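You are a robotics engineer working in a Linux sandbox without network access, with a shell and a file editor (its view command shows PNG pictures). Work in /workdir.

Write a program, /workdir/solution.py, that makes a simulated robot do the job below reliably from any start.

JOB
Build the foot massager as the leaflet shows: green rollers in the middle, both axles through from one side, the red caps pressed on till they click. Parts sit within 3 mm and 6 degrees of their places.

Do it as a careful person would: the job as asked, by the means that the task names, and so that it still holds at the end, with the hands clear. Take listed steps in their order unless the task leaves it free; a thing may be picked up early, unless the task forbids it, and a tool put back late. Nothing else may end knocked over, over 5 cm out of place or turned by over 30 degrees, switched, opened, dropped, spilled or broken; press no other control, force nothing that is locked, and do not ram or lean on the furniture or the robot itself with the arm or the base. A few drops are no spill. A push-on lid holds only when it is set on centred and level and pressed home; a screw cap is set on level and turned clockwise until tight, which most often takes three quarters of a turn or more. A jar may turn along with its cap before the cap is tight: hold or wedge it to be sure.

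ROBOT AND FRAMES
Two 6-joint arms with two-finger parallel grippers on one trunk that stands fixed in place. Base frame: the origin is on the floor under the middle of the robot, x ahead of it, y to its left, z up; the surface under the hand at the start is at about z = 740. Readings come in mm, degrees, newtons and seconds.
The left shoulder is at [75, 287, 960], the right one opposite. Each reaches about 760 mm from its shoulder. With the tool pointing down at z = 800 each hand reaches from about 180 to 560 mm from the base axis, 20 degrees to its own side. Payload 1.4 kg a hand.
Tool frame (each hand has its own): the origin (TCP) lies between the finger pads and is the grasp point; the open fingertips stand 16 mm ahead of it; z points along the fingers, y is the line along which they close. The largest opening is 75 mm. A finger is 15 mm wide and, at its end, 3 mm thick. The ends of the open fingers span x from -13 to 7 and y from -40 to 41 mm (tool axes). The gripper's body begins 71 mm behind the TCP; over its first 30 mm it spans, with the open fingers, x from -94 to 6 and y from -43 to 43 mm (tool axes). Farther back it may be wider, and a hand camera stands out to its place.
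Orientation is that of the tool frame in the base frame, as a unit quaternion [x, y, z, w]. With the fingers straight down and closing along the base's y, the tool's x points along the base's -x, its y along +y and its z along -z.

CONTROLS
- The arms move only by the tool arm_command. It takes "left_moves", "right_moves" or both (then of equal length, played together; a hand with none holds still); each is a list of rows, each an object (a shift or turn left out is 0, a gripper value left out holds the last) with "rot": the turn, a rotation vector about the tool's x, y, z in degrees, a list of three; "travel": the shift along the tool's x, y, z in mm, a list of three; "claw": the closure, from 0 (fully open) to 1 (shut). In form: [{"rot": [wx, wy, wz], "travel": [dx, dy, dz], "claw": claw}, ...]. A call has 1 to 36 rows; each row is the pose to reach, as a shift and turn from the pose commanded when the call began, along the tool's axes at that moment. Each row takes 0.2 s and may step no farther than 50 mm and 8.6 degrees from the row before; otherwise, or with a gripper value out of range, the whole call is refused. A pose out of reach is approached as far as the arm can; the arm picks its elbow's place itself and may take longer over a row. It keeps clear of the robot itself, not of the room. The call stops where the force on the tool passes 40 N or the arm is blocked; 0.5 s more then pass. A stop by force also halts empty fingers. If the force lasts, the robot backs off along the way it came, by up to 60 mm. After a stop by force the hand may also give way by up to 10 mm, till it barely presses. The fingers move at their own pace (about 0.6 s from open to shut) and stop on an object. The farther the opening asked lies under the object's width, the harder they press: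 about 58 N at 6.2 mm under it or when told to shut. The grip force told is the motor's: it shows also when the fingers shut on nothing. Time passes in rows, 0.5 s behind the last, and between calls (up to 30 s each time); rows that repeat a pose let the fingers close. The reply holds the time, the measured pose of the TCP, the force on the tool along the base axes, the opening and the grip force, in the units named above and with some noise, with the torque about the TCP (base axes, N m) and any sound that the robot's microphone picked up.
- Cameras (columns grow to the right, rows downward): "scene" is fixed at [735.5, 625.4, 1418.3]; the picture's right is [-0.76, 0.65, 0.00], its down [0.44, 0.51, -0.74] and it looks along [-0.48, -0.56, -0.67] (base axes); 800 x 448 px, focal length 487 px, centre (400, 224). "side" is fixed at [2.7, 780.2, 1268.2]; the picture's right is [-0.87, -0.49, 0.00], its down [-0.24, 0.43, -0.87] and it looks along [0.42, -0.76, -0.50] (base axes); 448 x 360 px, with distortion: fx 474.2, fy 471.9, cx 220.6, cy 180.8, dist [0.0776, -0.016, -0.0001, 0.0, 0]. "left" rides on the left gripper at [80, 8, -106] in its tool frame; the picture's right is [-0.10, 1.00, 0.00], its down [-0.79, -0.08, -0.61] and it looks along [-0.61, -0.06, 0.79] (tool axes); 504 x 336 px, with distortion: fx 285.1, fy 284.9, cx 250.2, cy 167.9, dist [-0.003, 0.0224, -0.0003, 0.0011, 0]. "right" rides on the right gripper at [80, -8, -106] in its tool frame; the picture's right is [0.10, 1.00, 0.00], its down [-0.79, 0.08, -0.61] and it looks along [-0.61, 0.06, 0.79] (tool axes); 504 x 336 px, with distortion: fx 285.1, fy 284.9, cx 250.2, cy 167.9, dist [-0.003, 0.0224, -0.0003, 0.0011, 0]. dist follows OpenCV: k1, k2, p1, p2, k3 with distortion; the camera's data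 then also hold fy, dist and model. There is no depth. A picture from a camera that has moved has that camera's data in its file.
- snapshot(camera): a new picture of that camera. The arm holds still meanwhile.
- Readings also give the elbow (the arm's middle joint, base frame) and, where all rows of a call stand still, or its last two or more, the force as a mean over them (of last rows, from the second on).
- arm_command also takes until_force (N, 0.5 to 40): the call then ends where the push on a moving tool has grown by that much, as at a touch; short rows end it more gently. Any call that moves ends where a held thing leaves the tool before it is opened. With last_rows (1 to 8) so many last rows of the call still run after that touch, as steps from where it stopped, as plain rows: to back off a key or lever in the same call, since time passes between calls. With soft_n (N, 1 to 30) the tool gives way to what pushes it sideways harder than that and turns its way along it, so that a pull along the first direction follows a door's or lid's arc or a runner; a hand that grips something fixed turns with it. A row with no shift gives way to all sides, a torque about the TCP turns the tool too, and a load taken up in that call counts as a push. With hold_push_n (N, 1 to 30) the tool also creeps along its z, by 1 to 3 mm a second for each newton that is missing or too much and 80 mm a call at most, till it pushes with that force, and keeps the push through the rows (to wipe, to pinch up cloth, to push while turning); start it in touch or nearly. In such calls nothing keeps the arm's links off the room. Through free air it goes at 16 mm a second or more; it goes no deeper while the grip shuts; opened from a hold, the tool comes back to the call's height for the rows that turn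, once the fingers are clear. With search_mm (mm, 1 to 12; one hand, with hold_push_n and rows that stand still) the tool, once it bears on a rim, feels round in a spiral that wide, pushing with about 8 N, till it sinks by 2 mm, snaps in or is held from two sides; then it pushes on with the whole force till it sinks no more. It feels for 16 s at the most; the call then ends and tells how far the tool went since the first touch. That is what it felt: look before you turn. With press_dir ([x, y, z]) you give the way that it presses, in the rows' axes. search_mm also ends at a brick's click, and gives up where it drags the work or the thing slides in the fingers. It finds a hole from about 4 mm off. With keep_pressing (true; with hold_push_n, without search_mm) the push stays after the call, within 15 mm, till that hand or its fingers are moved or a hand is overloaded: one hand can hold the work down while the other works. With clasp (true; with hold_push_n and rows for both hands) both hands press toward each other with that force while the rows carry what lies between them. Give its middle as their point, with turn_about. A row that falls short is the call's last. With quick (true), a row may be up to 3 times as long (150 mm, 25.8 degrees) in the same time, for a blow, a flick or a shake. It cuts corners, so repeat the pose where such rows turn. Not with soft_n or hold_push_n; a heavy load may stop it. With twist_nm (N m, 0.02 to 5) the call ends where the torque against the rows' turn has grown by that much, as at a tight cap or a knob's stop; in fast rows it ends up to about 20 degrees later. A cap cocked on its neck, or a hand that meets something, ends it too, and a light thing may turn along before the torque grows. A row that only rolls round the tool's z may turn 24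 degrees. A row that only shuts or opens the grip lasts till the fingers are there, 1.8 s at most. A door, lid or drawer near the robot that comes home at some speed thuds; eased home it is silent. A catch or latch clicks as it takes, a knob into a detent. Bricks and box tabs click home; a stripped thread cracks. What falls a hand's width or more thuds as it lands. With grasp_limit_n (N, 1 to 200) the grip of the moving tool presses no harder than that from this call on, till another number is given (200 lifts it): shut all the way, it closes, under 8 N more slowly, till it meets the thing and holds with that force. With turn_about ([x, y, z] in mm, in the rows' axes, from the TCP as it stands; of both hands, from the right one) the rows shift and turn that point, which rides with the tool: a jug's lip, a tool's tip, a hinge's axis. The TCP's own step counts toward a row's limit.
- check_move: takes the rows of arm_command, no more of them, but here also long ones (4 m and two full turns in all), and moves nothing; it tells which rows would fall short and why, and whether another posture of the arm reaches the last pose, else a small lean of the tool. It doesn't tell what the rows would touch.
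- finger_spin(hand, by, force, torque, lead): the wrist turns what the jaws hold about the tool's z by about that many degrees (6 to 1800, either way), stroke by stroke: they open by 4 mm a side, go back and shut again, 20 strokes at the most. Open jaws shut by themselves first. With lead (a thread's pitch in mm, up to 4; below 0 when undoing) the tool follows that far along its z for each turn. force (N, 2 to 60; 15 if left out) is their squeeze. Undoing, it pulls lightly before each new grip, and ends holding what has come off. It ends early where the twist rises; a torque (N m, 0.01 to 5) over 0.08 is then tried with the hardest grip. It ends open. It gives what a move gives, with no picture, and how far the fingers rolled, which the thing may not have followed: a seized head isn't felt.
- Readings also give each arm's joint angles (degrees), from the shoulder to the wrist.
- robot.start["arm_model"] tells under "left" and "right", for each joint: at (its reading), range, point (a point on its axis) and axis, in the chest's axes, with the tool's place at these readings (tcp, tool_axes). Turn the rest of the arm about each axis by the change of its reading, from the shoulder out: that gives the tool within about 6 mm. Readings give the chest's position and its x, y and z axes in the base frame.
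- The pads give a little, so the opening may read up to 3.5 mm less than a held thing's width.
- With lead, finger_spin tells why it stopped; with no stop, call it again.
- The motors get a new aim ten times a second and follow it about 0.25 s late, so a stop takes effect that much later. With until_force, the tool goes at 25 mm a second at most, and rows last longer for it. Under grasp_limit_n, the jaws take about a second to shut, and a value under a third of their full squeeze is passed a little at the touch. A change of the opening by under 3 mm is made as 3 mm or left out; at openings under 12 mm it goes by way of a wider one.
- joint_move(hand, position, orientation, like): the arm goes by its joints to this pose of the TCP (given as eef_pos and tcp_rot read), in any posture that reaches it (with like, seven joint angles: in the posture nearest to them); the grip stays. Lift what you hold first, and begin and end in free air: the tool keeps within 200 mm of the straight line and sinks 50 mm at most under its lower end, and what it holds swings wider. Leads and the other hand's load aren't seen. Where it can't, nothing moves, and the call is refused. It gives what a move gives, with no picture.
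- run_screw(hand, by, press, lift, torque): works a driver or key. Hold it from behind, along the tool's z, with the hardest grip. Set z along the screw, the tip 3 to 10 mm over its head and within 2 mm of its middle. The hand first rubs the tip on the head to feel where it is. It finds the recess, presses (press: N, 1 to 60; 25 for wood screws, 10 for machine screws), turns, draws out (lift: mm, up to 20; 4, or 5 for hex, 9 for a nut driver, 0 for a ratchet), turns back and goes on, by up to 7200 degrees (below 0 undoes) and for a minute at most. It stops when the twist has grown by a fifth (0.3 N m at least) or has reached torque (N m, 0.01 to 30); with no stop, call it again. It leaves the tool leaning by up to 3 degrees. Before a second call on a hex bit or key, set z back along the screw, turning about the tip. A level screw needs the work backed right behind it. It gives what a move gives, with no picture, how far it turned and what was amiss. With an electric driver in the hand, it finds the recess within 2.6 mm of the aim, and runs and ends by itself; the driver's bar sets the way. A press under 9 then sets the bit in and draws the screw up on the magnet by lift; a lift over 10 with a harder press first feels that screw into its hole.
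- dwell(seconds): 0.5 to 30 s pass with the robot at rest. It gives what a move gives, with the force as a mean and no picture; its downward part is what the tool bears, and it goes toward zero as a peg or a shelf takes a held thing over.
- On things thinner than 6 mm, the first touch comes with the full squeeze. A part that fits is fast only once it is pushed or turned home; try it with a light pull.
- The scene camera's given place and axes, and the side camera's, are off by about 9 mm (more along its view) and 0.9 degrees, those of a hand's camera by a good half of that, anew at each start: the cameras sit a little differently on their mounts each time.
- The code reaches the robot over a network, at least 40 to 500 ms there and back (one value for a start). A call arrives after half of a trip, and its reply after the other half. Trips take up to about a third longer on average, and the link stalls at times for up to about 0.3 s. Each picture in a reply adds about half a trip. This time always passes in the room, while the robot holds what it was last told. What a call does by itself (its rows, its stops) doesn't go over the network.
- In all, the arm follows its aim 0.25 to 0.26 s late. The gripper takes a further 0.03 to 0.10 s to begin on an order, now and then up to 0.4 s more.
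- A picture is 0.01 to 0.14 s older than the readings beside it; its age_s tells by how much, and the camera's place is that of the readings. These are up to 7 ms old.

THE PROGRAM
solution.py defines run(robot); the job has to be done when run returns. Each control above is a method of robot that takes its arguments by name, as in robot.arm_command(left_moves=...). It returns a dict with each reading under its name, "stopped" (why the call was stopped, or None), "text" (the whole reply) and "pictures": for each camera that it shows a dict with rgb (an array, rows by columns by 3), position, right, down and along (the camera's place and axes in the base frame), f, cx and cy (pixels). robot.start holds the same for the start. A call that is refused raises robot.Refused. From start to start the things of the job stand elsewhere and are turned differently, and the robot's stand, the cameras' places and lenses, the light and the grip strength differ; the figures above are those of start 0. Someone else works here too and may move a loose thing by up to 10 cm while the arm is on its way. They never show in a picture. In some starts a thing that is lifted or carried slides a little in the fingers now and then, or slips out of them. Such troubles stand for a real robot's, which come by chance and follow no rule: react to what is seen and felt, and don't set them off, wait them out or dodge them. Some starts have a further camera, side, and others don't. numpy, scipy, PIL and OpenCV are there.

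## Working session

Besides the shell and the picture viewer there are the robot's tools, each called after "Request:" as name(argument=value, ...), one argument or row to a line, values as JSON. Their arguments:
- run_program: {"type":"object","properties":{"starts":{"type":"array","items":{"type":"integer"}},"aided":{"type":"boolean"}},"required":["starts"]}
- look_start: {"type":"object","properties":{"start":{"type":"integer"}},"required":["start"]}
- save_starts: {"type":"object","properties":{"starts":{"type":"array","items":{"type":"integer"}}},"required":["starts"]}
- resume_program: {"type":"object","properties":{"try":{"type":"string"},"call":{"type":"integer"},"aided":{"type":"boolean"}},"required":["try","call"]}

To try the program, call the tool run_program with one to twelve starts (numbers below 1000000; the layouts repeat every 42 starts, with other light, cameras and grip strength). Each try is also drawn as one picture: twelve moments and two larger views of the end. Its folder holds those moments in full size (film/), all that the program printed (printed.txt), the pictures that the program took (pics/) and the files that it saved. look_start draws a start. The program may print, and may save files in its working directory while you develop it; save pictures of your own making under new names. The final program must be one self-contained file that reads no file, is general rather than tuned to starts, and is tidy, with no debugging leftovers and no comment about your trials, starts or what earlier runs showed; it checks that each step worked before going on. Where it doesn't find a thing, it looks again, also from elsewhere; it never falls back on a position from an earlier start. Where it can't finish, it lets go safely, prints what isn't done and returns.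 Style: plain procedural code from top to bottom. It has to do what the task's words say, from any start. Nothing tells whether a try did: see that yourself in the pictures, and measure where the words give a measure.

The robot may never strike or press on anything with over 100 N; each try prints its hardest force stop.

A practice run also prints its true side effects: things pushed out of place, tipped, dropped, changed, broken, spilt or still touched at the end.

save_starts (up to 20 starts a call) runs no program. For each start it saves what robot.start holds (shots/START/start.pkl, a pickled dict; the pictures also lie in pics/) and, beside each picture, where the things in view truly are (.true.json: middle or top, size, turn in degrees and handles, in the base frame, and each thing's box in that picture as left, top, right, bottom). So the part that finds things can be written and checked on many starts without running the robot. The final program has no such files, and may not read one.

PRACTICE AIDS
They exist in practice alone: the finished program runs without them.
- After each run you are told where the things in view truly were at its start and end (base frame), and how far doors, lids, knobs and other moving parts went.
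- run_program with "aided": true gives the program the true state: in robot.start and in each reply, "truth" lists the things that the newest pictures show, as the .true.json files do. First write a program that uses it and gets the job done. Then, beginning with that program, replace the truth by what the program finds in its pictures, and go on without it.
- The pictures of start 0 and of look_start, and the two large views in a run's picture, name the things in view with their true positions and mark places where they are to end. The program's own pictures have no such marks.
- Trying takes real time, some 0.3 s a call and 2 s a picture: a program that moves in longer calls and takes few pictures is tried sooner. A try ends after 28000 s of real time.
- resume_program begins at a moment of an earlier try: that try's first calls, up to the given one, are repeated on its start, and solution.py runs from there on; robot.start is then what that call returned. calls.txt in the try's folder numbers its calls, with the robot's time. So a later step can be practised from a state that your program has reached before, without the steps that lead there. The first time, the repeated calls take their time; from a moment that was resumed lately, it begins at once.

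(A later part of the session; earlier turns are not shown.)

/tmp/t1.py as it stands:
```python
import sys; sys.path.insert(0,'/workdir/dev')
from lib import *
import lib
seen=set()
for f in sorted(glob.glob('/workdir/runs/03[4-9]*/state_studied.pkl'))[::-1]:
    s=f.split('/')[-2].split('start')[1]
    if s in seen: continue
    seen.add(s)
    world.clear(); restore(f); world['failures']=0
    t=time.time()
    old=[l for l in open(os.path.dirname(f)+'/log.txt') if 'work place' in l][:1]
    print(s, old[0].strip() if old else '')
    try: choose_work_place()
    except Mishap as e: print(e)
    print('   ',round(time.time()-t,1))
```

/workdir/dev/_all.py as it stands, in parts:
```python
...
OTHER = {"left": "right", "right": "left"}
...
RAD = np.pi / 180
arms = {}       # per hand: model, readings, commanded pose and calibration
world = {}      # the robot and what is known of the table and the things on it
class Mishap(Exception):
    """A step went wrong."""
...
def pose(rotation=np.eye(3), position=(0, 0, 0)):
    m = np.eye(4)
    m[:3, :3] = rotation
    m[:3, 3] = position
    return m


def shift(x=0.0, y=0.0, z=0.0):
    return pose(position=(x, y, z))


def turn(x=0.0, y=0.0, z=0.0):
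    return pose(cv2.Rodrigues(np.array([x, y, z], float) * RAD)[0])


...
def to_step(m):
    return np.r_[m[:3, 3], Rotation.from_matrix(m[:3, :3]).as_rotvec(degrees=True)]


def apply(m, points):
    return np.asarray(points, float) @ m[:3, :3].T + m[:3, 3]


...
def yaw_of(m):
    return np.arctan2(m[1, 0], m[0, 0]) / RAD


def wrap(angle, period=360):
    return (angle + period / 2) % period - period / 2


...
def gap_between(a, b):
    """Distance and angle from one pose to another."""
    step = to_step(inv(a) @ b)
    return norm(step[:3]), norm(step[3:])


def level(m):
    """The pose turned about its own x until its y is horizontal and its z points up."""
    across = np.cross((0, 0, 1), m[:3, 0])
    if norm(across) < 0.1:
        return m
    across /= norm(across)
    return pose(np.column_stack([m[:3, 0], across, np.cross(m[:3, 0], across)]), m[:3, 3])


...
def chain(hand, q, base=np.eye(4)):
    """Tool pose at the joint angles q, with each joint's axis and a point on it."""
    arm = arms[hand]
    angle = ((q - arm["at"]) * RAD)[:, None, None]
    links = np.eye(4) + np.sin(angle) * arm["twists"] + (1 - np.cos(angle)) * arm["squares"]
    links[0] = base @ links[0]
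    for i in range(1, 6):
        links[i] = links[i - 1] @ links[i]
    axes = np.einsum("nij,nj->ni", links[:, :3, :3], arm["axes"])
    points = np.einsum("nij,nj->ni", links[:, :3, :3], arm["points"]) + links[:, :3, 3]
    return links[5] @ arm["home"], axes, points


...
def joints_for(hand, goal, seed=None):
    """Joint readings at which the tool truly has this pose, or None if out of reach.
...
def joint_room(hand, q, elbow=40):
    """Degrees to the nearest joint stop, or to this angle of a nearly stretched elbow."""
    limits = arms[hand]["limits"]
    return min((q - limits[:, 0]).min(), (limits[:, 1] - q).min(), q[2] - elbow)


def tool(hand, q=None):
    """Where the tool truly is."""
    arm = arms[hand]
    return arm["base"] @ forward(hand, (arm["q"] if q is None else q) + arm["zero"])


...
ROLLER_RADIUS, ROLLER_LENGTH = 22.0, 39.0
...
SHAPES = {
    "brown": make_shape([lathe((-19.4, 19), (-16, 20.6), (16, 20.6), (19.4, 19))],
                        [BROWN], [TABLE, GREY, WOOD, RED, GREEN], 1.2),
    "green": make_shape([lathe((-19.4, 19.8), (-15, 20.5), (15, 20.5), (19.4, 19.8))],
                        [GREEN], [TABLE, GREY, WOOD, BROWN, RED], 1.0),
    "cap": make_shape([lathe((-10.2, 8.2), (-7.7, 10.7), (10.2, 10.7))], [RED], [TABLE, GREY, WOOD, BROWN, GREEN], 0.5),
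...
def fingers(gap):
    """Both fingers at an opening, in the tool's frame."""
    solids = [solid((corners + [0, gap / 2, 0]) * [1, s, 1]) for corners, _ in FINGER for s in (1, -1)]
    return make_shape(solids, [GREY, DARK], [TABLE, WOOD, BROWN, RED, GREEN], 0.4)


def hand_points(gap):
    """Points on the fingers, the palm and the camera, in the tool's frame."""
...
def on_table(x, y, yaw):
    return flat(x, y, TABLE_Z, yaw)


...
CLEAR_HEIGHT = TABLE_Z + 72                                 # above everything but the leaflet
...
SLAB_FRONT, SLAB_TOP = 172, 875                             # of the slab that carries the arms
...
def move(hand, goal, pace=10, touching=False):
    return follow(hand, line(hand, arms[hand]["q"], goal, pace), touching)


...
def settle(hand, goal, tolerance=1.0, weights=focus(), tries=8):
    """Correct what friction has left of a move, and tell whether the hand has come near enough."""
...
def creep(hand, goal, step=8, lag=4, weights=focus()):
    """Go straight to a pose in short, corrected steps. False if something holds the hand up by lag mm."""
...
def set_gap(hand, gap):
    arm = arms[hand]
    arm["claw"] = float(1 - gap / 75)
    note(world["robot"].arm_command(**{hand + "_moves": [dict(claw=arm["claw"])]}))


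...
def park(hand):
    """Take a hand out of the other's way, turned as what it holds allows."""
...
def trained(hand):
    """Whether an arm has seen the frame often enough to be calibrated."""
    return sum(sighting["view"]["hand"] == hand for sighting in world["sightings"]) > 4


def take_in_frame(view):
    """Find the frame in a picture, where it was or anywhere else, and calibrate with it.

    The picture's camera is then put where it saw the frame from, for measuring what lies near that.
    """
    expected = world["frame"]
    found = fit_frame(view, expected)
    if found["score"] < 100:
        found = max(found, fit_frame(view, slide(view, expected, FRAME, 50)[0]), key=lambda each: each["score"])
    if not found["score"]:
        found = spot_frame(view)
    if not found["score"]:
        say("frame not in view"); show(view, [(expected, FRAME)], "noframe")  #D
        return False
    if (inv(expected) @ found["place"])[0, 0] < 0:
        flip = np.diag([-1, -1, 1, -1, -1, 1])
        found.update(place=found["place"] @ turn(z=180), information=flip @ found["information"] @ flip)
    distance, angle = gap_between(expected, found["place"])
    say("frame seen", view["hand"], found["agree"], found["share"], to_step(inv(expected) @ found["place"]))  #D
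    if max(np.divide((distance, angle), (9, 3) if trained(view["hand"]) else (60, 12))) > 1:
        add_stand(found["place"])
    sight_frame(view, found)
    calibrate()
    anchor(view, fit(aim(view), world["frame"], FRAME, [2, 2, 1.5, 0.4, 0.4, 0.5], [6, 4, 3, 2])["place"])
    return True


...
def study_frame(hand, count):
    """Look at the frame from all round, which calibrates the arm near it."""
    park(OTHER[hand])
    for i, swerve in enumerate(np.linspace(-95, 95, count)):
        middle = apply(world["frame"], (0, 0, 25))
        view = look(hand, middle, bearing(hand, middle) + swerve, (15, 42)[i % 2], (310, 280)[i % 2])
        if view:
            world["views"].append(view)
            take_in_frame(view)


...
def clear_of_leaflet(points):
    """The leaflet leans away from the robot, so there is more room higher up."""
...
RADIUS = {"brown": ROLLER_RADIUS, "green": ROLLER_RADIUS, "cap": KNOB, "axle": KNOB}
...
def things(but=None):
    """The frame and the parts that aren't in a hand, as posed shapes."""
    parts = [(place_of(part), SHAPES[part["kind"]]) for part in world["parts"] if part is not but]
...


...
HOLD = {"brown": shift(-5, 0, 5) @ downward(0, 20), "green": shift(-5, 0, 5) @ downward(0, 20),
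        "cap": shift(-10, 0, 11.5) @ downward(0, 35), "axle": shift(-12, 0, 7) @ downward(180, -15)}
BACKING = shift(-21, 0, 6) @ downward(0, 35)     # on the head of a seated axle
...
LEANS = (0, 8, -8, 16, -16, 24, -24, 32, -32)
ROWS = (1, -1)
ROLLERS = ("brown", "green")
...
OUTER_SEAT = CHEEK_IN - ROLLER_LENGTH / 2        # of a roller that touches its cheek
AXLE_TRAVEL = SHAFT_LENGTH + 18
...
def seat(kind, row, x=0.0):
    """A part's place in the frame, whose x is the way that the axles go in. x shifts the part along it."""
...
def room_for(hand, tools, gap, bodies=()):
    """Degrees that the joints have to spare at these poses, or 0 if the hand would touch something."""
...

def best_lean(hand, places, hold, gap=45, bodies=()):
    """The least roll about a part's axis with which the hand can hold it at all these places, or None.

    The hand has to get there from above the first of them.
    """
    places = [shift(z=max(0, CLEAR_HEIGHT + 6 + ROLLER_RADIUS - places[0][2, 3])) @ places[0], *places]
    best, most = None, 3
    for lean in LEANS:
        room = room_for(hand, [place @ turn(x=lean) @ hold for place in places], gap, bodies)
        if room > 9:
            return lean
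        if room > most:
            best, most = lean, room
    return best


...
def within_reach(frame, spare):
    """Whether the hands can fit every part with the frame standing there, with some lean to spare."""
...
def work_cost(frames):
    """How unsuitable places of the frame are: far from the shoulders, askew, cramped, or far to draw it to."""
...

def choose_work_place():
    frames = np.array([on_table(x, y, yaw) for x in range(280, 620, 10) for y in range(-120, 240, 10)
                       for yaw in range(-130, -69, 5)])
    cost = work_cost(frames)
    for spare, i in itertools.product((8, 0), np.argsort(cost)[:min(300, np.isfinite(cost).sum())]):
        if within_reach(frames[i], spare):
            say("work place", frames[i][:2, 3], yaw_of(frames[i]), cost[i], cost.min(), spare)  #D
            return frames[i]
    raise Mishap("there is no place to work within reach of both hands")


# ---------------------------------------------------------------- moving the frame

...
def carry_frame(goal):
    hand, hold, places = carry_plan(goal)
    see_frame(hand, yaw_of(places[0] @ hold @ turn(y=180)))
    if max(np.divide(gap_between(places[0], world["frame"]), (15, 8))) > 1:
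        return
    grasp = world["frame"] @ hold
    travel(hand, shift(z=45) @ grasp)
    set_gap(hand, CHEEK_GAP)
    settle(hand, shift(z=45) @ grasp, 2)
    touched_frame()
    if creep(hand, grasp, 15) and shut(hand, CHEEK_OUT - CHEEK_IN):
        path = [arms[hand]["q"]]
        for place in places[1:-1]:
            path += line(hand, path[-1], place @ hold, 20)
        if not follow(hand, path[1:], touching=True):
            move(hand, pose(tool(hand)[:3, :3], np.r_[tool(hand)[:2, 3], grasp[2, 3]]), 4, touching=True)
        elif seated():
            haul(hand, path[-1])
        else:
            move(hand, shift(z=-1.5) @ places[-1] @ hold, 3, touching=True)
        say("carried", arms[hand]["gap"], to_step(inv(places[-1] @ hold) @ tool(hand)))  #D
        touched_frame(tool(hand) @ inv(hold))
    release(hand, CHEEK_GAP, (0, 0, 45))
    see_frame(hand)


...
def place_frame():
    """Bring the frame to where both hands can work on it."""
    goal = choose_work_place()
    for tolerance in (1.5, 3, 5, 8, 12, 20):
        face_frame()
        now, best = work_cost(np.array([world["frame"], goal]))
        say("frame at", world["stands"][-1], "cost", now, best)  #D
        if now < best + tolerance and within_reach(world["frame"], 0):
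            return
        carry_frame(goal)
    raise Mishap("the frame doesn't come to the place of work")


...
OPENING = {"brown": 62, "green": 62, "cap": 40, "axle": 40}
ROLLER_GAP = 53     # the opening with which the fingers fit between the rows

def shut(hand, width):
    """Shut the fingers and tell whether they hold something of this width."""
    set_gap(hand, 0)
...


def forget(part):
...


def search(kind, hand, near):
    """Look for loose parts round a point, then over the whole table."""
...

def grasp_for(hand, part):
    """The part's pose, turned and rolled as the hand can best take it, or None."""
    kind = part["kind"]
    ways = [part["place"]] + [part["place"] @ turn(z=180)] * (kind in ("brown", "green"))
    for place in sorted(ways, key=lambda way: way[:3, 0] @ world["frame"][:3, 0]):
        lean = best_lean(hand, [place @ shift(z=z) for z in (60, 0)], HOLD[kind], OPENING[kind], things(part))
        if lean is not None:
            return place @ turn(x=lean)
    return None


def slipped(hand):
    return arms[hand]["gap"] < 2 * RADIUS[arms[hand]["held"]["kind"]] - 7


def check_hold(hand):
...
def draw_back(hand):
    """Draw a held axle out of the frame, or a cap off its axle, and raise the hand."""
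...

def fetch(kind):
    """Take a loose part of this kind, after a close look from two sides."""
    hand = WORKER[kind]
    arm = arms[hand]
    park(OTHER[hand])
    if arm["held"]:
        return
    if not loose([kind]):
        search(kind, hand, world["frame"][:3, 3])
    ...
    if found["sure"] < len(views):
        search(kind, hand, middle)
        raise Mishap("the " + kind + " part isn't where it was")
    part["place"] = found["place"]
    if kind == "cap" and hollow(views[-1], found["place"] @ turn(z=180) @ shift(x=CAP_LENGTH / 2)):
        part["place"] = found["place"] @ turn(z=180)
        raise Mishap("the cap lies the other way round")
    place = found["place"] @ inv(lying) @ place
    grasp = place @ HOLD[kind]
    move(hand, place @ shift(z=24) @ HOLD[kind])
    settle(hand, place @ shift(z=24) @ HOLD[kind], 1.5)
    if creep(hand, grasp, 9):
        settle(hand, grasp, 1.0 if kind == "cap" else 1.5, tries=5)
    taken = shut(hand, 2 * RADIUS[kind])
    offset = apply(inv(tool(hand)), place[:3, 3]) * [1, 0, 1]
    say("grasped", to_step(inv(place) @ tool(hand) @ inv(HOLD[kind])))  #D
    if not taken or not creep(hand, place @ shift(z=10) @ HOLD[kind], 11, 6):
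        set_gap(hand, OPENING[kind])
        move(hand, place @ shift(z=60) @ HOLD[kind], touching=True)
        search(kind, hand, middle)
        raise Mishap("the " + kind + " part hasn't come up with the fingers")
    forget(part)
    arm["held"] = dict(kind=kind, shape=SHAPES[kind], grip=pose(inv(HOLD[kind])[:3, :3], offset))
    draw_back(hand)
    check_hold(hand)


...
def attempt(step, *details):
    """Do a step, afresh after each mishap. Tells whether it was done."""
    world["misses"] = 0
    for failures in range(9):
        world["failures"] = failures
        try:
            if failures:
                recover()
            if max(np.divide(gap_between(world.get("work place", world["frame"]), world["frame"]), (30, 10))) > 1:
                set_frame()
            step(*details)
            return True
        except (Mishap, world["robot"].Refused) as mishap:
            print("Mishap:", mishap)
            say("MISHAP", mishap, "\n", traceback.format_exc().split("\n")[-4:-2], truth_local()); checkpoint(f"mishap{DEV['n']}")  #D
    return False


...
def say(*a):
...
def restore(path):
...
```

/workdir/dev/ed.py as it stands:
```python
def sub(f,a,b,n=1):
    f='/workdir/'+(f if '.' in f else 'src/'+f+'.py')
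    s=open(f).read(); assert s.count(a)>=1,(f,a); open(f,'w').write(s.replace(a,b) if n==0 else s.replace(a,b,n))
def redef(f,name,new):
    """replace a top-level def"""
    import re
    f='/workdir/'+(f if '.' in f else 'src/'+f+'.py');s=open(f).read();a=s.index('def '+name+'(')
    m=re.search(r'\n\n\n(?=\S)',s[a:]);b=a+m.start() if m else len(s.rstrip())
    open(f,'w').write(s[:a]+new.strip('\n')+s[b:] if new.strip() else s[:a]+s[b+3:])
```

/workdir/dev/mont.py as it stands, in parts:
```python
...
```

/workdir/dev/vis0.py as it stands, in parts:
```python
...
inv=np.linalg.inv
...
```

```bash
cd /workdir && ./ls1 040 200
```

```text
== /workdir/runs/040_start10/
[388 579s] MISHAP the axle has caught on its way 
 ['  File "solution.py", line 1868, in push_axle', '    raise Mishap("the axle has caught on its way")'] frame [487.0, -5.0, 767.0] -105.0 ribb[-36.7  32.6  35. ]89 ribb[41.4 30.8 36. ]89 stud[ 2.9 31
[485 724s] MISHAP the brown part has slipped out 
 ['  File "solution.py", line 1460, in check_hold', '    raise Mishap("the " + arms[hand]["held"]["kind"] + " part has slipped out")'] frame [487.0, -5.0, 767.0] -105.0 ribb[-35.7  32.9  34. ] ribb[41
[523 801s] MISHAP the brown part hasn't come up with the fingers 
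 ['  File "solution.py", line 1667, in fetch', '    raise Mishap("the " + kind + " part hasn\'t come up with the fingers")'] frame [487.0, -5.0, 767.0] -105.0 ribb[-35.7  32.9  34. ] ribb[41.9 33.  34
[485 724s] TEXT ['stopped in row 7 (right hand): the held thing left the tool; the commanded pose is now the measured one']
[485 724s] HALT stopped in row 7 (right hand): the held thing left the tool; the commanded pose is now the measured one []
[723 1107s] carry 1 1 15.33 1 0.00 (np.float64(39.148145657226706), 'left') [ 0.   0.3 -1. ]
[825 1286s] TEXT ['heard: snap']
[877 1374s] TEXT ['heard: snap']
[986 1549s] BUILT
[991 1558s] real 1613.90
[986 1549s] TRUTH frame [389.0, -25.0, 767.0] -88.0 ribb[-40.9  33.4  34. ] stud[ -0.2 -33.   34. ] ribb[43.2 32.5 34. ] ribb[ 42.9 -33.5  34. ] stud[ 0.2 33.  34. ] ribb[-40.2 -32.6  34. ] stee[ -2.2 -32.9  35. ] stee[-1.8 33.1 35. ] axle[87.2 32.  35. ] axle[ 86.9 -34.1  35. ]
== /workdir/runs/040_start12/
[48 92s] carry 1 1 32.66 1 14.00 (np.float64(39.148145657226706), 'left') [ 0.   0.3 -1. ]
[63 127s] carry 1 1 -0.04 1 14.00 (np.float64(40.0), 'left') [ 0.  0. -1.]
[526 750s] carry 1 1 30.07 1 0.00 (np.float64(40.0), 'left') [ 0.  0. -1.]
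[618 899s] TEXT ['heard: snap']
[674 983s] TEXT ['heard: snap']
[756 1103s] BUILT
[761 1111s] real 1092.59
[756 1103s] TRUTH frame [392.0, 35.0, 767.0] 268.0 ribb[-41.2  32.6  34. ] stud[  0.2 -33.   34. ] ribb[42.9 33.5 34. ] ribb[ 42.2 -32.5  34. ] stud[-0.2 33.  34. ] ribb[-41.9 -33.5  34. ] stee[-2.2 32.9 35. ] stee[ -1.8 -33.1  35. ] axle[86.9 33.1 35. ] axle[ 87.2 -33.   35. ]
== /workdir/runs/040_start13/
[129 242s] MISHAP the brown part hasn't come up with the fingers 
 ['  File "solution.py", line 1667, in fetch', '    raise Mishap("the " + kind + " part hasn\'t come up with the fingers")'] frame [420.0, 37.0, 767.0] 240.0 
[48 90s] carry 1 1 -29.81 1 14.00 (np.float64(39.148145657226706), 'left') [ 0.   0.3 -1. ]
[64 122s] carry 1 1 0.19 1 14.00 (np.float64(40.0), 'left') [ 0.  0. -1.]
[497 723s] carry 1 1 30.56 1 0.00 (np.float64(40.0), 'left') [ 0.  0. -1.]
[593 876s] TEXT ['heard: snap']
[648 956s] TEXT ['heard: snap']
[735 1077s] BUILT
[740 1086s] real 1054.75
[735 1077s] TRUTH frame [397.0, 38.0, 767.0] 270.0 ribb[-42.  33.  34.] stud[  0. -33.  34.] ribb[42. 33. 34.] ribb[ 42. -33.  34.] stud[-1. 33. 34.] ribb[-41. -33.  34.] stee[-3. 33. 35.] stee[ -3. -33.  35.] axle[86. 33. 35.] axle[ 86. -33.  35.]
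== /workdir/runs/040_start16/
[234 405s] MISHAP the frame isn't where it was 
 ['  File "solution.py", line 1716, in over_frame', '    raise Mishap("the frame isn\'t where it was")'] frame [358.0, 76.0, 767.0] -80.0 ribb[-41.9  32.8  33. ] ribb[42.4 33.1 33. ] stud[ 98.4 -23.4 
[252 439s] MISHAP the frame isn't where it was 
 ['  File "solution.py", line 1716, in over_frame', '    raise Mishap("the frame isn\'t where it was")'] frame [358.0, 76.0, 767.0] -80.0 ribb[-41.9  32.8  33. ] ribb[42.4 33.1 33. ] stud[ 45.1 -43.5 
[266 469s] MISHAP the frame isn't where it was 
 ['  File "solution.py", line 1716, in over_frame', '    raise Mishap("the frame isn\'t where it was")'] frame [358.0, 76.0, 767.0] -80.0 ribb[-41.9  32.8  33. ] ribb[42.4 33.1 33. ] stud[ 22.3 -57.8 
[280 493s] MISHAP the frame isn't where it was 
 ['  File "solution.py", line 1716, in over_frame', '    raise Mishap("the frame isn\'t where it was")'] frame [358.0, 76.0, 767.0] -80.0 ribb[-41.9  32.8  33. ] ribb[42.4 33.1 33. ] stud[ 50.3 -31.2 
[294 525s] MISHAP the frame isn't where it was 
 ['  File "solution.py", line 1716, in over_frame', '    raise Mishap("the frame isn\'t where it was")'] frame [358.0, 76.0, 767.0] -80.0 ribb[-41.9  32.8  33. ] ribb[42.4 33.1 33. ] stud[ 11.9 -65.1 
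[314 563s] MISHAP the frame isn't where it was 
 ['  File "solution.py", line 1716, in over_frame', '    raise Mishap("the frame isn\'t where it was")'] frame [358.0, 76.0, 767.0] -80.0 ribb[-41.9  32.8  33. ] ribb[42.4 33.1 33. ] stud[ 98.8 -21.5 
[328 587s] MISHAP the frame isn't where it was 
 ['  File "solution.py", line 1716, in over_frame', '    raise Mishap("the frame isn\'t where it was")'] frame [358.0, 76.0, 767.0] -80.0 ribb[-41.9  32.8  33. ] ribb[42.4 33.1 33. ] stud[ 44.1 -43.3 
[342 617s] MISHAP the frame isn't where it was 
 ['  File "solution.py", line 1716, in over_frame', '    raise Mishap("the frame isn\'t where it was")'] frame [358.0, 76.0, 767.0] -80.0 ribb[-41.9  32.8  33. ] ribb[42.4 33.1 33. ] stud[ 24.1 -59.1 
[356 640s] MISHAP the frame isn't where it was 
 ['  File "solution.py", line 1716, in over_frame', '    raise Mishap("the frame isn\'t where it was")'] frame [358.0, 76.0, 767.0] -80.0 ribb[-41.9  32.8  33. ] ribb[42.4 33.1 33. ] stud[ 53.8 -34.9 
[49 91s] carry 1 1 77.09 1 14.00 (np.float64(39.148145657226706), 'left') [ 0.   0.3 -1. ]
[64 130s] carry 1 1 -0.24 1 14.00 (np.float64(40.0), 'left') [ 0.  0. -1.]
[78 155s] carry 1 1 -0.02 1 14.00 (np.float64(40.0), 'left') [ 0.  0. -1.]
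[356 640s] NOT DONE row1
[368 662s] real 576.50
[194 336s] TRUTH frame [358.0, 76.0, 767.0] -80.0 ribb[-41.9  32.8  33. ] ribb[42.4 33.1 33. ]
== /workdir/runs/040_start17/
[143 270s] MISHAP the roller meets something on its way down 
 ['  File "solution.py", line 1744, in lay_roller', '    raise Mishap("the roller meets something on its way down")'] frame [353.0, 123.0, 767.0] -111.0 ribb[-30.6  32.2  76. ]
[195 334s] MISHAP the roller meets something on its way down 
 ['  File "solution.py", line 1744, in lay_roller', '    raise Mishap("the roller meets something on its way down")'] frame [353.0, 123.0, 767.0] -111.0 ribb[-31.1  30.9  73. ]
[526 758s] MISHAP the axle has caught on its way 
 ['  File "solution.py", line 1868, in push_axle', '    raise Mishap("the axle has caught on its way")'] frame [351.0, 113.0, 767.0] -114.0 ribb[-36.2  32.1  35. ] ribb[43.  31.2 35. ] stud[ 3.6 31.2 
[663 924s] MISHAP the axle has caught on its way 
 ['  File "solution.py", line 1868, in push_axle', '    raise Mishap("the axle has caught on its way")'] frame [351.0, 113.0, 767.0] -114.0 ribb[-42.   32.8  34. ] ribb[40.4 32.2 33. ] stud[-1.2 32.3 
[48 100s] carry 1 1 -88.54 1 14.00 (np.float64(40.0), 'left') [ 0.  0. -1.]
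[978 1389s] TEXT ['heard: snap']
[1037 1486s] TEXT ['heard: snap']
[1130 1632s] BUILT
[1135 1642s] real 1756.36
[1130 1632s] TRUTH frame [350.0, 113.0, 767.0] -114.0 ribb[-42.4  33.7  34. ] stud[  0.3 -32.7  34. ] ribb[42.2 33.  34. ] ribb[ 41.  -33.2  34. ] stud[ 0.6 33.1 34. ] ribb[-40.4 -32.2  34. ] stee[ -3.2 -32.1  35. ] stee[-2.6 32.8 35. ] axle[87.  33.3 35. ] axle[ 85.8 -32.9  35. ]
== /workdir/runs/040_start19/
[606 912s] MISHAP the cap part hasn't come up with the fingers 
 ['  File "solution.py", line 1667, in fetch', '    raise Mishap("the " + kind + " part hasn\'t come up with the fingers")'] frame [323.0, -51.0, 767.0] 266.0 ribb[-35.4  32.6  34. ] stud[  3.4 -33.8 
[631 958s] MISHAP the cap part hasn't come up with the fingers 
 ['  File "solution.py", line 1667, in fetch', '    raise Mishap("the " + kind + " part hasn\'t come up with the fingers")'] frame [323.0, -51.0, 767.0] 266.0 ribb[-35.4  32.6  34. ] stud[  3.4 -33.8 
[656 1008s] MISHAP the cap part hasn't come up with the fingers 
 ['  File "solution.py", line 1667, in fetch', '    raise Mishap("the " + kind + " part hasn\'t come up with the fingers")'] frame [323.0, -51.0, 767.0] 266.0 ribb[-35.4  32.6  34. ] stud[  3.4 -33.8 
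[682 1054s] MISHAP the cap part hasn't come up with the fingers 
 ['  File "solution.py", line 1667, in fetch', '    raise Mishap("the " + kind + " part hasn\'t come up with the fingers")'] frame [323.0, -51.0, 767.0] 266.0 ribb[-35.4  32.6  34. ] stud[  3.4 -33.8 
[707 1106s] MISHAP the cap part hasn't come up with the fingers 
 ['  File "solution.py", line 1667, in fetch', '    raise Mishap("the " + kind + " part hasn\'t come up with the fingers")'] frame [323.0, -51.0, 767.0] 266.0 ribb[-35.4  32.6  34. ] stud[  3.4 -33.8 
[735 1156s] MISHAP the cap part hasn't come up with the fingers 
 ['  File "solution.py", line 1667, in fetch', '    raise Mishap("the " + kind + " part hasn\'t come up with the fingers")'] frame [323.0, -51.0, 767.0] 266.0 ribb[-35.4  32.6  34. ] stud[  3.4 -33.8 
[760 1202s] MISHAP the cap part hasn't come up with the fingers 
 ['  File "solution.py", line 1667, in fetch', '    raise Mishap("the " + kind + " part hasn\'t come up with the fingers")'] frame [323.0, -51.0, 767.0] 266.0 ribb[-35.4  32.6  34. ] stud[  3.4 -33.8 
[785 1252s] MISHAP the cap part hasn't come up with the fingers 
 ['  File "solution.py", line 1667, in fetch', '    raise Mishap("the " + kind + " part hasn\'t come up with the fingers")'] frame [323.0, -51.0, 767.0] 266.0 ribb[-35.4  32.6  34. ] stud[  3.4 -33.8 
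[809 1296s] MISHAP the cap part hasn't come up with the fingers 
 ['  File "solution.py", line 1667, in fetch', '    raise Mishap("the " + kind + " part hasn\'t come up with the fingers")'] frame [323.0, -51.0, 767.0] 266.0 ribb[-35.4  32.6  34. ] stud[  3.4 -33.8 
[49 86s] carry 1 1 -59.35 1 14.00 (np.float64(40.0), 'left') [ 0.  0. -1.]
[480 693s] carry 1 1 21.66 1 0.00 (np.float64(40.0), 'left') [ 0.  0. -1.]
[576 849s] TEXT ['heard: snap']
[809 1296s] NOT DONE cap-1
[814 1305s] real 1140.74
[582 860s] TRUTH frame [323.0, -51.0, 767.0] 266.0 ribb[-35.4  32.6  34. ] stud[  3.4 -33.8  34. ] ribb[42.9 32.1 34. ] ribb[ 42.4 -33.1  34. ] stud[ 3.8 32.3 34. ] ribb[-35.7 -33.6  34. ] stee[ -4.7 -33.4  35. ] stee[-2.3 32.9 35. ] axle[87.  32.1 35. ]
== /workdir/runs/040_start22/
[152 284s] MISHAP the brown part hasn't come up with the fingers 
 ['  File "solution.py", line 1667, in fetch', '    raise Mishap("the " + kind + " part hasn\'t come up with the fingers")'] frame [372.0, 109.0, 767.0] -80.0 ribb[-41.   32.6  33. ]
[254 437s] MISHAP the brown part hasn't come up with the fingers 
 ['  File "solution.py", line 1667, in fetch', '    raise Mishap("the " + kind + " part hasn\'t come up with the fingers")'] frame [372.0, 109.0, 767.0] -80.0 ribb[42.4 33.1 33. ] ribb[-41.   32.6  33
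[285 497s] MISHAP the brown part hasn't come up with the fingers 
 ['  File "solution.py", line 1667, in fetch', '    raise Mishap("the " + kind + " part hasn\'t come up with the fingers")'] frame [372.0, 109.0, 767.0] -80.0 ribb[42.4 33.1 33. ] ribb[-41.   32.6  33
[340 569s] MISHAP the roller meets something on its way down 
 ['  File "solution.py", line 1744, in lay_roller', '    raise Mishap("the roller meets something on its way down")'] frame [372.0, 109.0, 767.0] -80.0 ribb[40.4 33.5 34. ] ribb[-41.   32.6  33. ] rib
[368 600s] MISHAP the roller meets something on its way down 
 ['  File "solution.py", line 1744, in lay_roller', '    raise Mishap("the roller meets something on its way down")'] frame [372.0, 109.0, 767.0] -80.0 ribb[38.3 32.9 34. ] ribb[-41.   32.6  33. ] rib
[398 632s] MISHAP the roller meets something on its way down 
 ['  File "solution.py", line 1744, in lay_roller', '    raise Mishap("the roller meets something on its way down")'] frame [372.0, 109.0, 767.0] -80.0 ribb[36.3 33.2 34. ] ribb[-41.   32.6  33. ] rib
[424 661s] MISHAP the roller meets something on its way down 
 ['  File "solution.py", line 1744, in lay_roller', '    raise Mishap("the roller meets something on its way down")'] frame [372.0, 109.0, 767.0] -80.0 ribb[35.3 33.4 34. ] ribb[-41.   32.6  33. ] rib
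[457 697s] MISHAP the roller meets something on its way down 
 ['  File "solution.py", line 1744, in lay_roller', '    raise Mishap("the roller meets something on its way down")'] frame [372.0, 109.0, 767.0] -80.0 ribb[34.3 33.5 34. ] ribb[-41.   32.6  33. ] rib
[471 719s] MISHAP the frame isn't where it was 
 ['  File "solution.py", line 1716, in over_frame', '    raise Mishap("the frame isn\'t where it was")'] frame [372.0, 109.0, 767.0] -80.0 ribb[34.3 33.5 34. ] ribb[-41.   32.6  33. ] ribb[ 53.4 -36.8
[48 92s] carry 1 1 -67.82 1 62.00 (np.float64(40.0), 'left') [ 0.  0. -1.]
[221 374s]    seated brown [39. 33.] 27 0.54 [-2.6  1.1 -0.1  0.  -0.1  1.2] STRAY
[471 719s] NOT DONE row1
[484 742s] real 579.64
[217 366s] TRUTH frame [372.0, 109.0, 767.0] -80.0 ribb[42.4 33.1 33. ] ribb[-41.   32.6  33. ]
== /workdir/runs/040_start24/
[49 97s] carry 1 1 -10.25 1 14.00 (np.float64(39.148145657226706), 'left') [ 0.   0.3 -1. ]
[514 820s] TEXT ['heard: snap']
[574 918s] TEXT ['heard: snap']
[677 1084s] BUILT
[682 1095s] real 1096.24
[677 1084s] TRUTH frame [337.0, 88.0, 767.0] 255.0 ribb[-38.9  33.1  34. ] stud[  0.6 -33.   34. ] ribb[41.9 33.  34. ] ribb[ 42.  -33.3  34. ] stud[ 1.6 32.5 34. ] ribb[-40.  -32.4  34. ] stee[ -2.6 -32.8  35. ] stee[-2.5 32.5 35. ] axle[87.5 32.8 35. ] axle[ 87.6 -33.5  35. ]
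== /workdir/runs/040_start37/
[45 86s] carry 1 1 -27.10 1 14.00 (np.float64(39.148145657226706), 'left') [ 0.   0.3 -1. ]
[107 202s] carry 1 1 0.29 1 14.00 (np.float64(40.0), 'left') [ 0.  0. -1.]
[553 810s] carry 1 1 20.20 1 0.00 (np.float64(40.0), 'left') [ 0.  0. -1.]
[644 959s] TEXT ['heard: snap']
[700 1042s] TEXT ['heard: snap']
[791 1168s] BUILT
[796 1177s] real 1163.39
[791 1168s] TRUTH frame [310.0, 80.0, 767.0] -90.0 ribb[-40.  33.  34.] stud[  1. -33.  34.] ribb[42. 33. 34.] ribb[ 42. -33.  34.] stud[ 0. 33. 34.] ribb[-39. -33.  34.] stee[ -2. -33.  35.] stee[-3. 33. 35.] axle[87. 34. 35.] axle[ 87. -32.  35.]
== /workdir/runs/040_start5/
[202 400s] MISHAP the right hand was stopped on its way 
 ['  File "solution.py", line 828, in travel', '    raise Mishap("the " + hand + " hand was stopped on its way")'] frame [367.0, 119.0, 767.0] -110.0 ribb[-41.7  32.7  34. ] ribb[88.5 60.9 67. ]46
[288 548s] MISHAP the roller meets something on its way down 
 ['  File "solution.py", line 1744, in lay_roller', '    raise Mishap("the roller meets something on its way down")'] frame [367.0, 119.0, 767.0] -110.0 ribb[-41.7  32.7  34. ] ribb[11.7  0.  37. ] ri
[328 600s] MISHAP the roller meets something on its way down 
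 ['  File "solution.py", line 1744, in lay_roller', '    raise Mishap("the roller meets something on its way down")'] frame [367.0, 119.0, 767.0] -110.0 ribb[-41.7  32.7  34. ] ribb[ 8.5 -0.1 37. ] ri
[360 643s] MISHAP the roller meets something on its way down 
 ['  File "solution.py", line 1744, in lay_roller', '    raise Mishap("the roller meets something on its way down")'] frame [367.0, 119.0, 767.0] -110.0 ribb[-41.7  32.7  34. ] ribb[ 8.5 -0.1 37. ] ri
[397 692s] MISHAP the roller meets something on its way down 
 ['  File "solution.py", line 1744, in lay_roller', '    raise Mishap("the roller meets something on its way down")'] frame [367.0, 119.0, 767.0] -110.0 ribb[-41.7  32.7  34. ] ribb[ 6.3  0.2 37. ] ri
[437 745s] MISHAP the roller meets something on its way down 
 ['  File "solution.py", line 1744, in lay_roller', '    raise Mishap("the roller meets something on its way down")'] frame [367.0, 119.0, 767.0] -110.0 ribb[-41.7  32.7  34. ] ribb[ 7.6 -0.4 37. ] ri
[473 792s] MISHAP the roller meets something on its way down 
 ['  File "solution.py", line 1744, in lay_roller', '    raise Mishap("the roller meets something on its way down")'] frame [367.0, 119.0, 767.0] -110.0 ribb[-41.7  32.7  34. ] ribb[ 7.6 -0.4 37. ] ri
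[518 852s] MISHAP the roller meets something on its way down 
 ['  File "solution.py", line 1744, in lay_roller', '    raise Mishap("the roller meets something on its way down")'] frame [367.0, 119.0, 767.0] -110.0 ribb[-41.7  32.7  34. ] ribb[-2.2  0.3 37. ] ri
[561 910s] MISHAP the roller meets something on its way down 
 ['  File "solution.py", line 1744, in lay_roller', '    raise Mishap("the roller meets something on its way down")'] frame [367.0, 119.0, 767.0] -110.0 ribb[-41.7  32.7  34. ] ribb[-3.2 -0.1 37. ] ri
[48 106s] carry 1 1 -24.77 1 14.00 (np.float64(40.0), 'left') [ 0.  0. -1.]
[66 145s] carry 1 1 0.24 1 14.00 (np.float64(40.0), 'left') [ 0.  0. -1.]
[81 172s] carry 1 1 0.33 1 14.00 (np.float64(40.0), 'left') [ 0.  0. -1.]
[97 199s] carry 1 1 0.14 1 14.00 (np.float64(40.0), 'left') [ 0.  0. -1.]
[113 227s] carry 1 1 0.14 1 14.00 (np.float64(40.0), 'left') [ 0.  0. -1.]
[202 400s] TEXT ['stopped in row 8 (right hand): the held thing left the tool; the commanded pose is now the measured one']
[202 400s] HALT stopped in row 8 (right hand): the held thing left the tool; the commanded pose is now the measured one []
[561 910s] NOT DONE row1
[573 935s] real 741.75
[184 364s] TRUTH frame [367.0, 119.0, 767.0] -110.0 ribb[-41.7  32.7  34. ]
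```

```bash
cd /workdir && cat > /tmp/e1.py <<'EOF'
import sys; sys.path.insert(0,'/workdir/dev')
from ed import *
redef('h_frame','best_lean','''
def lean_merit(hand, places, hold, gap, bodies, lean):
    """How well the hand can hold a part at these places, rolled by lean about its axis, or 0 if not at all.

    The hand has to get there from above the first of them.
    """
    above = shift(z=max(0, CLEAR_HEIGHT + 6 + ROLLER_RADIUS - places[0][2, 3])) @ places[0]
    tools = [place @ turn(x=lean) @ hold for place in (above, *places)]
    room = room_for(hand, tools[1:], gap, bodies)
    return min(room, AMPLE_ROOM) + 0.3 * (40 - abs(lean)) if room > 3 and room_for(hand, tools[:1], gap) else 0


def best_lean(hand, places, hold, gap=45, bodies=()):
    """The roll about a part's axis, as slight as leaves the joints some room, for holding it there, or None."""
    best, most = None, 0
    for lean in LEANS:
        if most >= AMPLE_ROOM + 0.3 * (40 - abs(lean)):
            break
        merit = lean_merit(hand, places, hold, gap, bodies, lean)
        if merit > most:
            best, most = lean, merit
    return best
''')
sub('h_frame','''ROWS = (1, -1)''','''AMPLE_ROOM = 9                                   # degrees from a joint's stop
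ROWS = (1, -1)''')
redef('h_frame','choose_work_place','''
def choose_work_place():
    frames = np.array([on_table(x, y, yaw) for x in range(280, 620, 10) for y in range(-120, 240, 10)
                       for yaw in range(-130, -69, 5)])
    cost = work_cost(frames)
    best = np.argsort(cost)[:min(300, np.isfinite(cost).sum())]
    for _, spare, i in sorted((cost[i] - spare / 2, spare, i) for i in best for spare in (8, 0)):
        if within_reach(frames[i], spare):
            say("work place", frames[i][:2, 3], yaw_of(frames[i]), cost[i], cost.min(), spare)  #D
            return frames[i]
    raise Mishap("there is no place to work within reach of both hands")
''')
sub('h_frame','''        if now < best + tolerance and within_reach(world["frame"], 0):
            return''','''        if close(world["frame"], goal, 6, 3) or now < best + tolerance and within_reach(world["frame"], 0):
            return''')
sub('a_geom','''def level(m):''','''def close(a, b, distance, angle):
    return max(np.divide(gap_between(a, b), (distance, angle))) <= 1


def level(m):''')
sub('h_frame','''    if max(np.divide(gap_between(places[0], world["frame"]), (15, 8))) > 1:''','''    if not close(places[0], world["frame"], 15, 8):''')
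sub('k_main','''            if max(np.divide(gap_between(world.get("work place", world["frame"]), world["frame"]), (30, 10))) > 1:''','''            if not close(world.get("work place", world["frame"]), world["frame"], 30, 10):''')
sub('f_survey','''    distance, angle = gap_between(expected, found["place"])
''','')
sub('f_survey','''    if max(np.divide((distance, angle), (9, 3) if trained(view["hand"]) else (60, 12))) > 1:''','''    if not close(expected, found["place"], *((9, 3) if trained(view["hand"]) else (60, 12))):''')
redef('i_handling','grasp_for','''
def grasp_for(hand, part):
    """The part's pose, turned and rolled as the hand can best take it, or None.

    A roller may be taken from either end. A cap may be taken a little askew, and turns square in the fingers.
    """
    kind, best, most = part["kind"], None, 0
    for yaw, lean in itertools.product({"axle": (0,), "cap": (0, 6, -6, 12, -12)}.get(kind, (0, 180)), LEANS):
        place = part["place"] @ turn(z=yaw)
        merit = lean_merit(hand, [place], HOLD[kind], OPENING[kind], things(part), lean)
        merit *= 1 - abs(wrap(yaw, 180)) / 100 - 0.05 * (place[1, 0] < 0)
        if merit > most:
            best, most = place @ turn(x=lean), merit
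    return best
''')
sub('i_handling','''    grasp = place @ HOLD[kind]
    move(hand, place @ shift(z=24) @ HOLD[kind])
    settle(hand, place @ shift(z=24) @ HOLD[kind], 1.5)
    if creep(hand, grasp, 9):
        settle(hand, grasp, 1.0 if kind == "cap" else 1.5, tries=5)
    taken = shut(hand, 2 * RADIUS[kind])
    offset = apply(inv(tool(hand)), place[:3, 3]) * [1, 0, 1]
    say("grasped", to_step(inv(place) @ tool(hand) @ inv(HOLD[kind])))  #D
    if not taken or not creep(hand, place @ shift(z=10) @ HOLD[kind], 11, 6):
        set_gap(hand, OPENING[kind])
        move(hand, place @ shift(z=60) @ HOLD[kind], touching=True)
        search(kind, hand, middle)
        raise Mishap("the " + kind + " part hasn't come up with the fingers")
    forget(part)
    arm["held"] = dict(kind=kind, shape=SHAPES[kind], grip=pose(inv(HOLD[kind])[:3, :3], offset))
    draw_back(hand)
''','''    if not pick_up(hand, kind, place):
        move(hand, place @ shift(z=60) @ HOLD[kind], touching=True)
        search(kind, hand, middle)
        raise Mishap("the " + kind + " part hasn't come up with the fingers")
    forget(part)
    draw_back(hand)
''')
sub('i_handling','''def fetch(kind):''','''def pick_up(hand, kind, place):
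    """Grip the part at this pose and lift it a little. Tells whether it has come along.

    The lower finger of a leaning hand may pinch a slat of the part's cradle, so such a hand grips higher up.
    """
    move(hand, place @ shift(z=24) @ HOLD[kind])
    settle(hand, place @ shift(z=24) @ HOLD[kind], 1.5)
    for more in (0, 0.17):
        grasp = place @ shift(z=min(HIGHEST_GRIP[kind], RADIUS[kind] * (abs(place[2, 1]) + more))) @ HOLD[kind]
        if creep(hand, grasp, 9):
            settle(hand, grasp, 1.0 if kind == "cap" else 1.5, tries=5)
        gripped = shut(hand, 2 * RADIUS[kind])
        grip = pose(inv(HOLD[kind])[:3, :3], apply(inv(tool(hand)), place[:3, 3]) * [1, 0, 1])
        say("grasped", np.arcsin(place[2, 1]) / RAD, to_step(inv(place) @ tool(hand) @ inv(HOLD[kind])))  #D
        if gripped and creep(hand, shift(z=10) @ grasp, 11, 6):
            arms[hand]["held"] = dict(kind=kind, shape=SHAPES[kind], grip=grip)
            return True
        set_gap(hand, OPENING[kind])
        if not gripped:
            break
    return False


def fetch(kind):''')
sub('i_handling','''    arm = arms[hand]
    park(OTHER[hand])
    if arm["held"]:
        return
    if not loose''','''    park(OTHER[hand])
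    if arms[hand]["held"]:
        return
    if not loose''')
sub('i_handling','''ROLLER_GAP = 53 ''','''HIGHEST_GRIP = {"brown": 9, "green": 9, "cap": 2.5, "axle": 3}     # above the usual one
ROLLER_GAP = 53 ''')
EOF
python3 /tmp/e1.py && sed -i 's/03\[4-9\]\*/0[34][0-9]*/' /tmp/t1.py && python3 /tmp/t1.py 2>&1 | paste - - - | cut -c1-200
```

```text
5 [48 106s] work place [350. 120.] -110.00 16.85 6.77 8	[48 106s] work place [350. 120.] -110.00 16.85 6.77 8	    3.8
37 [45 86s] work place [350. 100.] -110.00 5.78 4.23 8	[107 202s] work place [370.  90.] -110.00 14.39 5.18 8	    2.1
24 [49 97s] work place [350.  80.] -105.00 3.93 3.93 8	[49 97s] work place [350.  80.] -105.00 3.93 3.93 8	    0.5
22 [48 92s] work place [380. 100.] -80.00 10.68 10.02 8	[48 92s] work place [380. 100.] -80.00 10.68 10.02 8	    0.6
19 [49 86s] work place [360. -50.] -115.00 3.12 2.98 8	[49 86s] work place [360. -50.] -115.00 3.12 2.98 8	    0.5
17 [48 100s] work place [350. 120.] -110.00 12.84 7.18 8	[48 100s] work place [350. 120.] -110.00 12.84 7.18 8	    6.5
16 [49 91s] work place [360.  80.] -80.00 17.79 5.04 8	[49 91s] work place [370.  30.] -80.00 11.00 5.04 0	    2.7
13 [48 90s] work place [410.  40.] -120.00 12.10 5.09 8	[48 90s] work place [410.  40.] -120.00 12.10 5.09 8	    2.1
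12 [48 92s] work place [410.  40.] -120.00 12.11 5.43 8	[48 92s] work place [410.  40.] -120.00 12.11 5.43 8	    1.8
10 [49 98s] work place [460. -70.] -110.00 18.36 3.52 8	[49 98s] work place [390. -70.] -125.00 14.67 3.52 8	    2.4
9 [49 112s] work place [370.  90.] -115.00 6.92 5.05 8	[49 112s] work place [370.  80.] -115.00 7.23 5.05 8	    0.9
8 [48 101s] work place [380. -60.] -110.00 3.06 2.80 8	[48 101s] work place [380. -60.] -110.00 3.06 2.80 8	    0.5
6 [49 87s] work place [390.  40.] -105.00 4.38 4.31 8	[49 87s] work place [390.  40.] -105.00 4.38 4.31 8	    0.5
4 [49 90s] work place [400. -50.] -115.00 5.23 2.84 8	[49 90s] work place [400. -50.] -115.00 5.23 2.84 8	    0.7
23 [49 90s] work place [470. -10.] -105.00 10.09 3.89 8	[49 90s] work place [470. -10.] -105.00 10.09 3.89 8	    1.3
15 [49 105s] work place [370.  40.] -110.00 4.32 4.27 8	[49 105s] work place [370.  40.] -110.00 4.32 4.27 8	    0.5
28 [49 104s] work place [370. -10.] -110.00 2.68 2.68	[49 104s] work place [370. -10.] -110.00 2.68 2.68 8	    0.5
21 [49 104s] work place [380. -10.] -110.00 3.25 3.06	[49 104s] work place [380. -10.] -110.00 3.25 3.06 8	    0.5
11 [49 96s] work place [420. -60.] -120.00 11.16 3.62	[49 96s] work place [420. -60.] -120.00 11.16 3.62 8	    1.5
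```

```bash
cd /workdir && cat > /tmp/t5.py <<'EOF'
import sys; sys.path.insert(0,'/workdir/dev')
from lib import *
for s in ('5','17','16','10','13','37'):
    world.clear(); restore(f'/workdir/runs/040_start{s}/state_studied.pkl'); world['failures']=0
    frames = np.array([on_table(x, y, yaw) for x in range(280, 620, 10) for y in range(-120, 240, 10) for yaw in range(-130, -69, 5)])
    cost = work_cost(frames); print('start',s)
    for i in np.argsort(cost)[[0,5,20,50]]:
        frame=frames[i]
        jobs = [("left", "axle", HOLD["axle"], -AXLE_TRAVEL - 10, 10, 32),
            ("right", "brown", HOLD["brown"], OUTER_SEAT, -OUTER_SEAT, 16),
            ("right", "cap", HOLD["cap"], 40, -10, 24), ("left", "axle", BACKING, -25, 10, 32)]
        out=[]
        for (hand, kind, hold, first, last, most), row in itertools.product(jobs, ROWS):
            places=[frame @ seat(kind, row, x) for x in (first, last)]
            lean = best_lean(hand, places, hold)
            why=''
            if lean is None or abs(lean)>most-8:
                t=[p@hold for p in places]; qs=[joints_for(hand,p) for p in t]
                pts=np.vstack([apply(each, hand_points(45)) for each in t])
                why=f"(q {[None if q is None else round(joint_room(hand,q)) for q in qs]} leaf {clear_of_leaflet(pts)} slab {not ((pts[:, 0] < SLAB_FRONT) & (pts[:, 2] < SLAB_TOP)).any()})"
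            out.append(f'{kind[0]}{row}:{lean}{why}')
        print('  ',frame[:2,3],round(yaw_of(frame)),round(cost[i],1),' '.join(out))
EOF
python3 /tmp/t5.py
```

```text
start 5
   [280. 110.] -70 6.8 a1:None(q [29, 3] leaf True slab False) a-1:None(q [18, None] leaf True slab False) b1:0 b-1:8 c1:0 c-1:0 a1:0 a-1:None(q [4, 7] leaf True slab False)
   [280. 100.] -70 7.6 a1:None(q [27, None] leaf True slab False) a-1:None(q [16, None] leaf True slab False) b1:0 b-1:8 c1:0 c-1:0 a1:0 a-1:None(q [4, 8] leaf True slab False)
   [290. 150.] -70 10.6 a1:None(q [39, 15] leaf True slab False) a-1:None(q [28, 8] leaf True slab False) b1:-8 b-1:8 c1:0 c-1:0 a1:0 a-1:None(q [9, 9] leaf True slab False)
   [310. 130.] -120 12.6 a1:0 a-1:0 b1:0 b-1:16(q [54, 18] leaf True slab False) c1:16 c-1:None(q [38, 51] leaf True slab False) a1:None(q [None, None] leaf True slab True) a-1:None(q [None, None] leaf True slab True)
start 17
   [300. 120.] -70 7.2 a1:None(q [33, 4] leaf True slab False) a-1:None(q [21, None] leaf True slab False) b1:0 b-1:0 c1:0 c-1:0 a1:0 a-1:None(q [7, 10] leaf True slab False)
   [290. 120.] -70 8.0 a1:None(q [31, 4] leaf True slab False) a-1:None(q [20, None] leaf True slab False) b1:0 b-1:8 c1:0 c-1:0 a1:0 a-1:None(q [5, 8] leaf True slab False)
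   [290. 100.] -70 8.9 a1:None(q [27, None] leaf True slab False) a-1:None(q [16, None] leaf True slab False) b1:0 b-1:8 c1:0 c-1:0 a1:0 a-1:None(q [5, 8] leaf True slab False)
   [370. 140.] -105 9.7 a1:0 a-1:0 b1:-32(q [30, None] leaf True slab True) b-1:-16(q [42, None] leaf True slab True) c1:0 c-1:0 a1:0 a-1:0
start 16
   [390. -40.] -75 5.0 a1:None(q [19, None] leaf True slab True) a-1:None(q [16, None] leaf True slab True) b1:0 b-1:0 c1:0 c-1:0 a1:0 a-1:0
   [390. -30.] -70 5.6 a1:None(q [16, None] leaf True slab True) a-1:None(q [10, None] leaf True slab False) b1:0 b-1:0 c1:0 c-1:0 a1:0 a-1:0
   [390.   0.] -70 6.4 a1:None(q [23, None] leaf True slab True) a-1:None(q [17, None] leaf True slab False) b1:0 b-1:0 c1:0 c-1:0 a1:0 a-1:0
   [380.  20.] -70 8.7 a1:None(q [28, None] leaf True slab True) a-1:None(q [17, None] leaf True slab False) b1:0 b-1:0 c1:0 c-1:0 a1:0 a-1:0
start 10
   [380. -90.] -75 3.5 a1:None(q [9, None] leaf True slab True) a-1:None(q [None, None] leaf True slab True) b1:0 b-1:0 c1:0 c-1:0 a1:0 a-1:0
   [380. -70.] -70 4.7 a1:None(q [6, None] leaf True slab True) a-1:None(q [None, None] leaf True slab False) b1:0 b-1:0 c1:0 c-1:0 a1:0 a-1:0
   [370. -50.] -75 6.0 a1:None(q [18, None] leaf True slab True) a-1:None(q [14, None] leaf True slab True) b1:0 b-1:0 c1:0 c-1:0 a1:0 a-1:0
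   [ 360. -100.] -75 7.6 a1:None(q [6, None] leaf True slab True) a-1:None(q [None, None] leaf True slab False) b1:0 b-1:0 c1:0 c-1:0 a1:0 a-1:0
start 13
   [390.  20.] -70 5.1 a1:None(q [25, None] leaf True slab True) a-1:None(q [19, None] leaf True slab False) b1:0 b-1:0 c1:0 c-1:0 a1:0 a-1:0
   [390.  30.] -70 5.6 a1:None(q [28, None] leaf True slab True) a-1:None(q [20, None] leaf True slab False) b1:0 b-1:0 c1:0 c-1:0 a1:0 a-1:0
   [370.  10.] -70 7.1 a1:None(q [24, None] leaf True slab True) a-1:None(q [14, None] leaf True slab False) b1:0 b-1:0 c1:0 c-1:0 a1:0 a-1:0
   [370.  60.] -70 8.7 a1:None(q [35, None] leaf True slab True) a-1:None(q [20, None] leaf True slab False) b1:0 b-1:0 c1:0 c-1:0 a1:0 a-1:0
start 37
   [290.  60.] -70 5.2 a1:None(q [22, None] leaf True slab False) a-1:None(q [9, None] leaf True slab False) b1:0 b-1:8 c1:0 c-1:0 a1:0 a-1:None(q [9, 14] leaf True slab False)
   [290.  60.] -75 6.0 a1:None(q [29, None] leaf True slab False) a-1:None(q [16, None] leaf True slab False) b1:0 b-1:8 c1:0 c-1:0 a1:0 a-1:-32(q [12, 16] leaf True slab False)
   [300.  50.] -70 8.3 a1:None(q [22, None] leaf True slab False) a-1:None(q [9, None] leaf True slab False) b1:0 b-1:0 c1:0 c-1:0 a1:0 a-1:None(q [11, 17] leaf True slab False)
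   [310.  70.] -120 11.6 a1:0 a-1:0 b1:0 b-1:16(q [64, 43] leaf True slab False) c1:16 c-1:None(q [25, 37] leaf True slab False) a1:0 a-1:0
```

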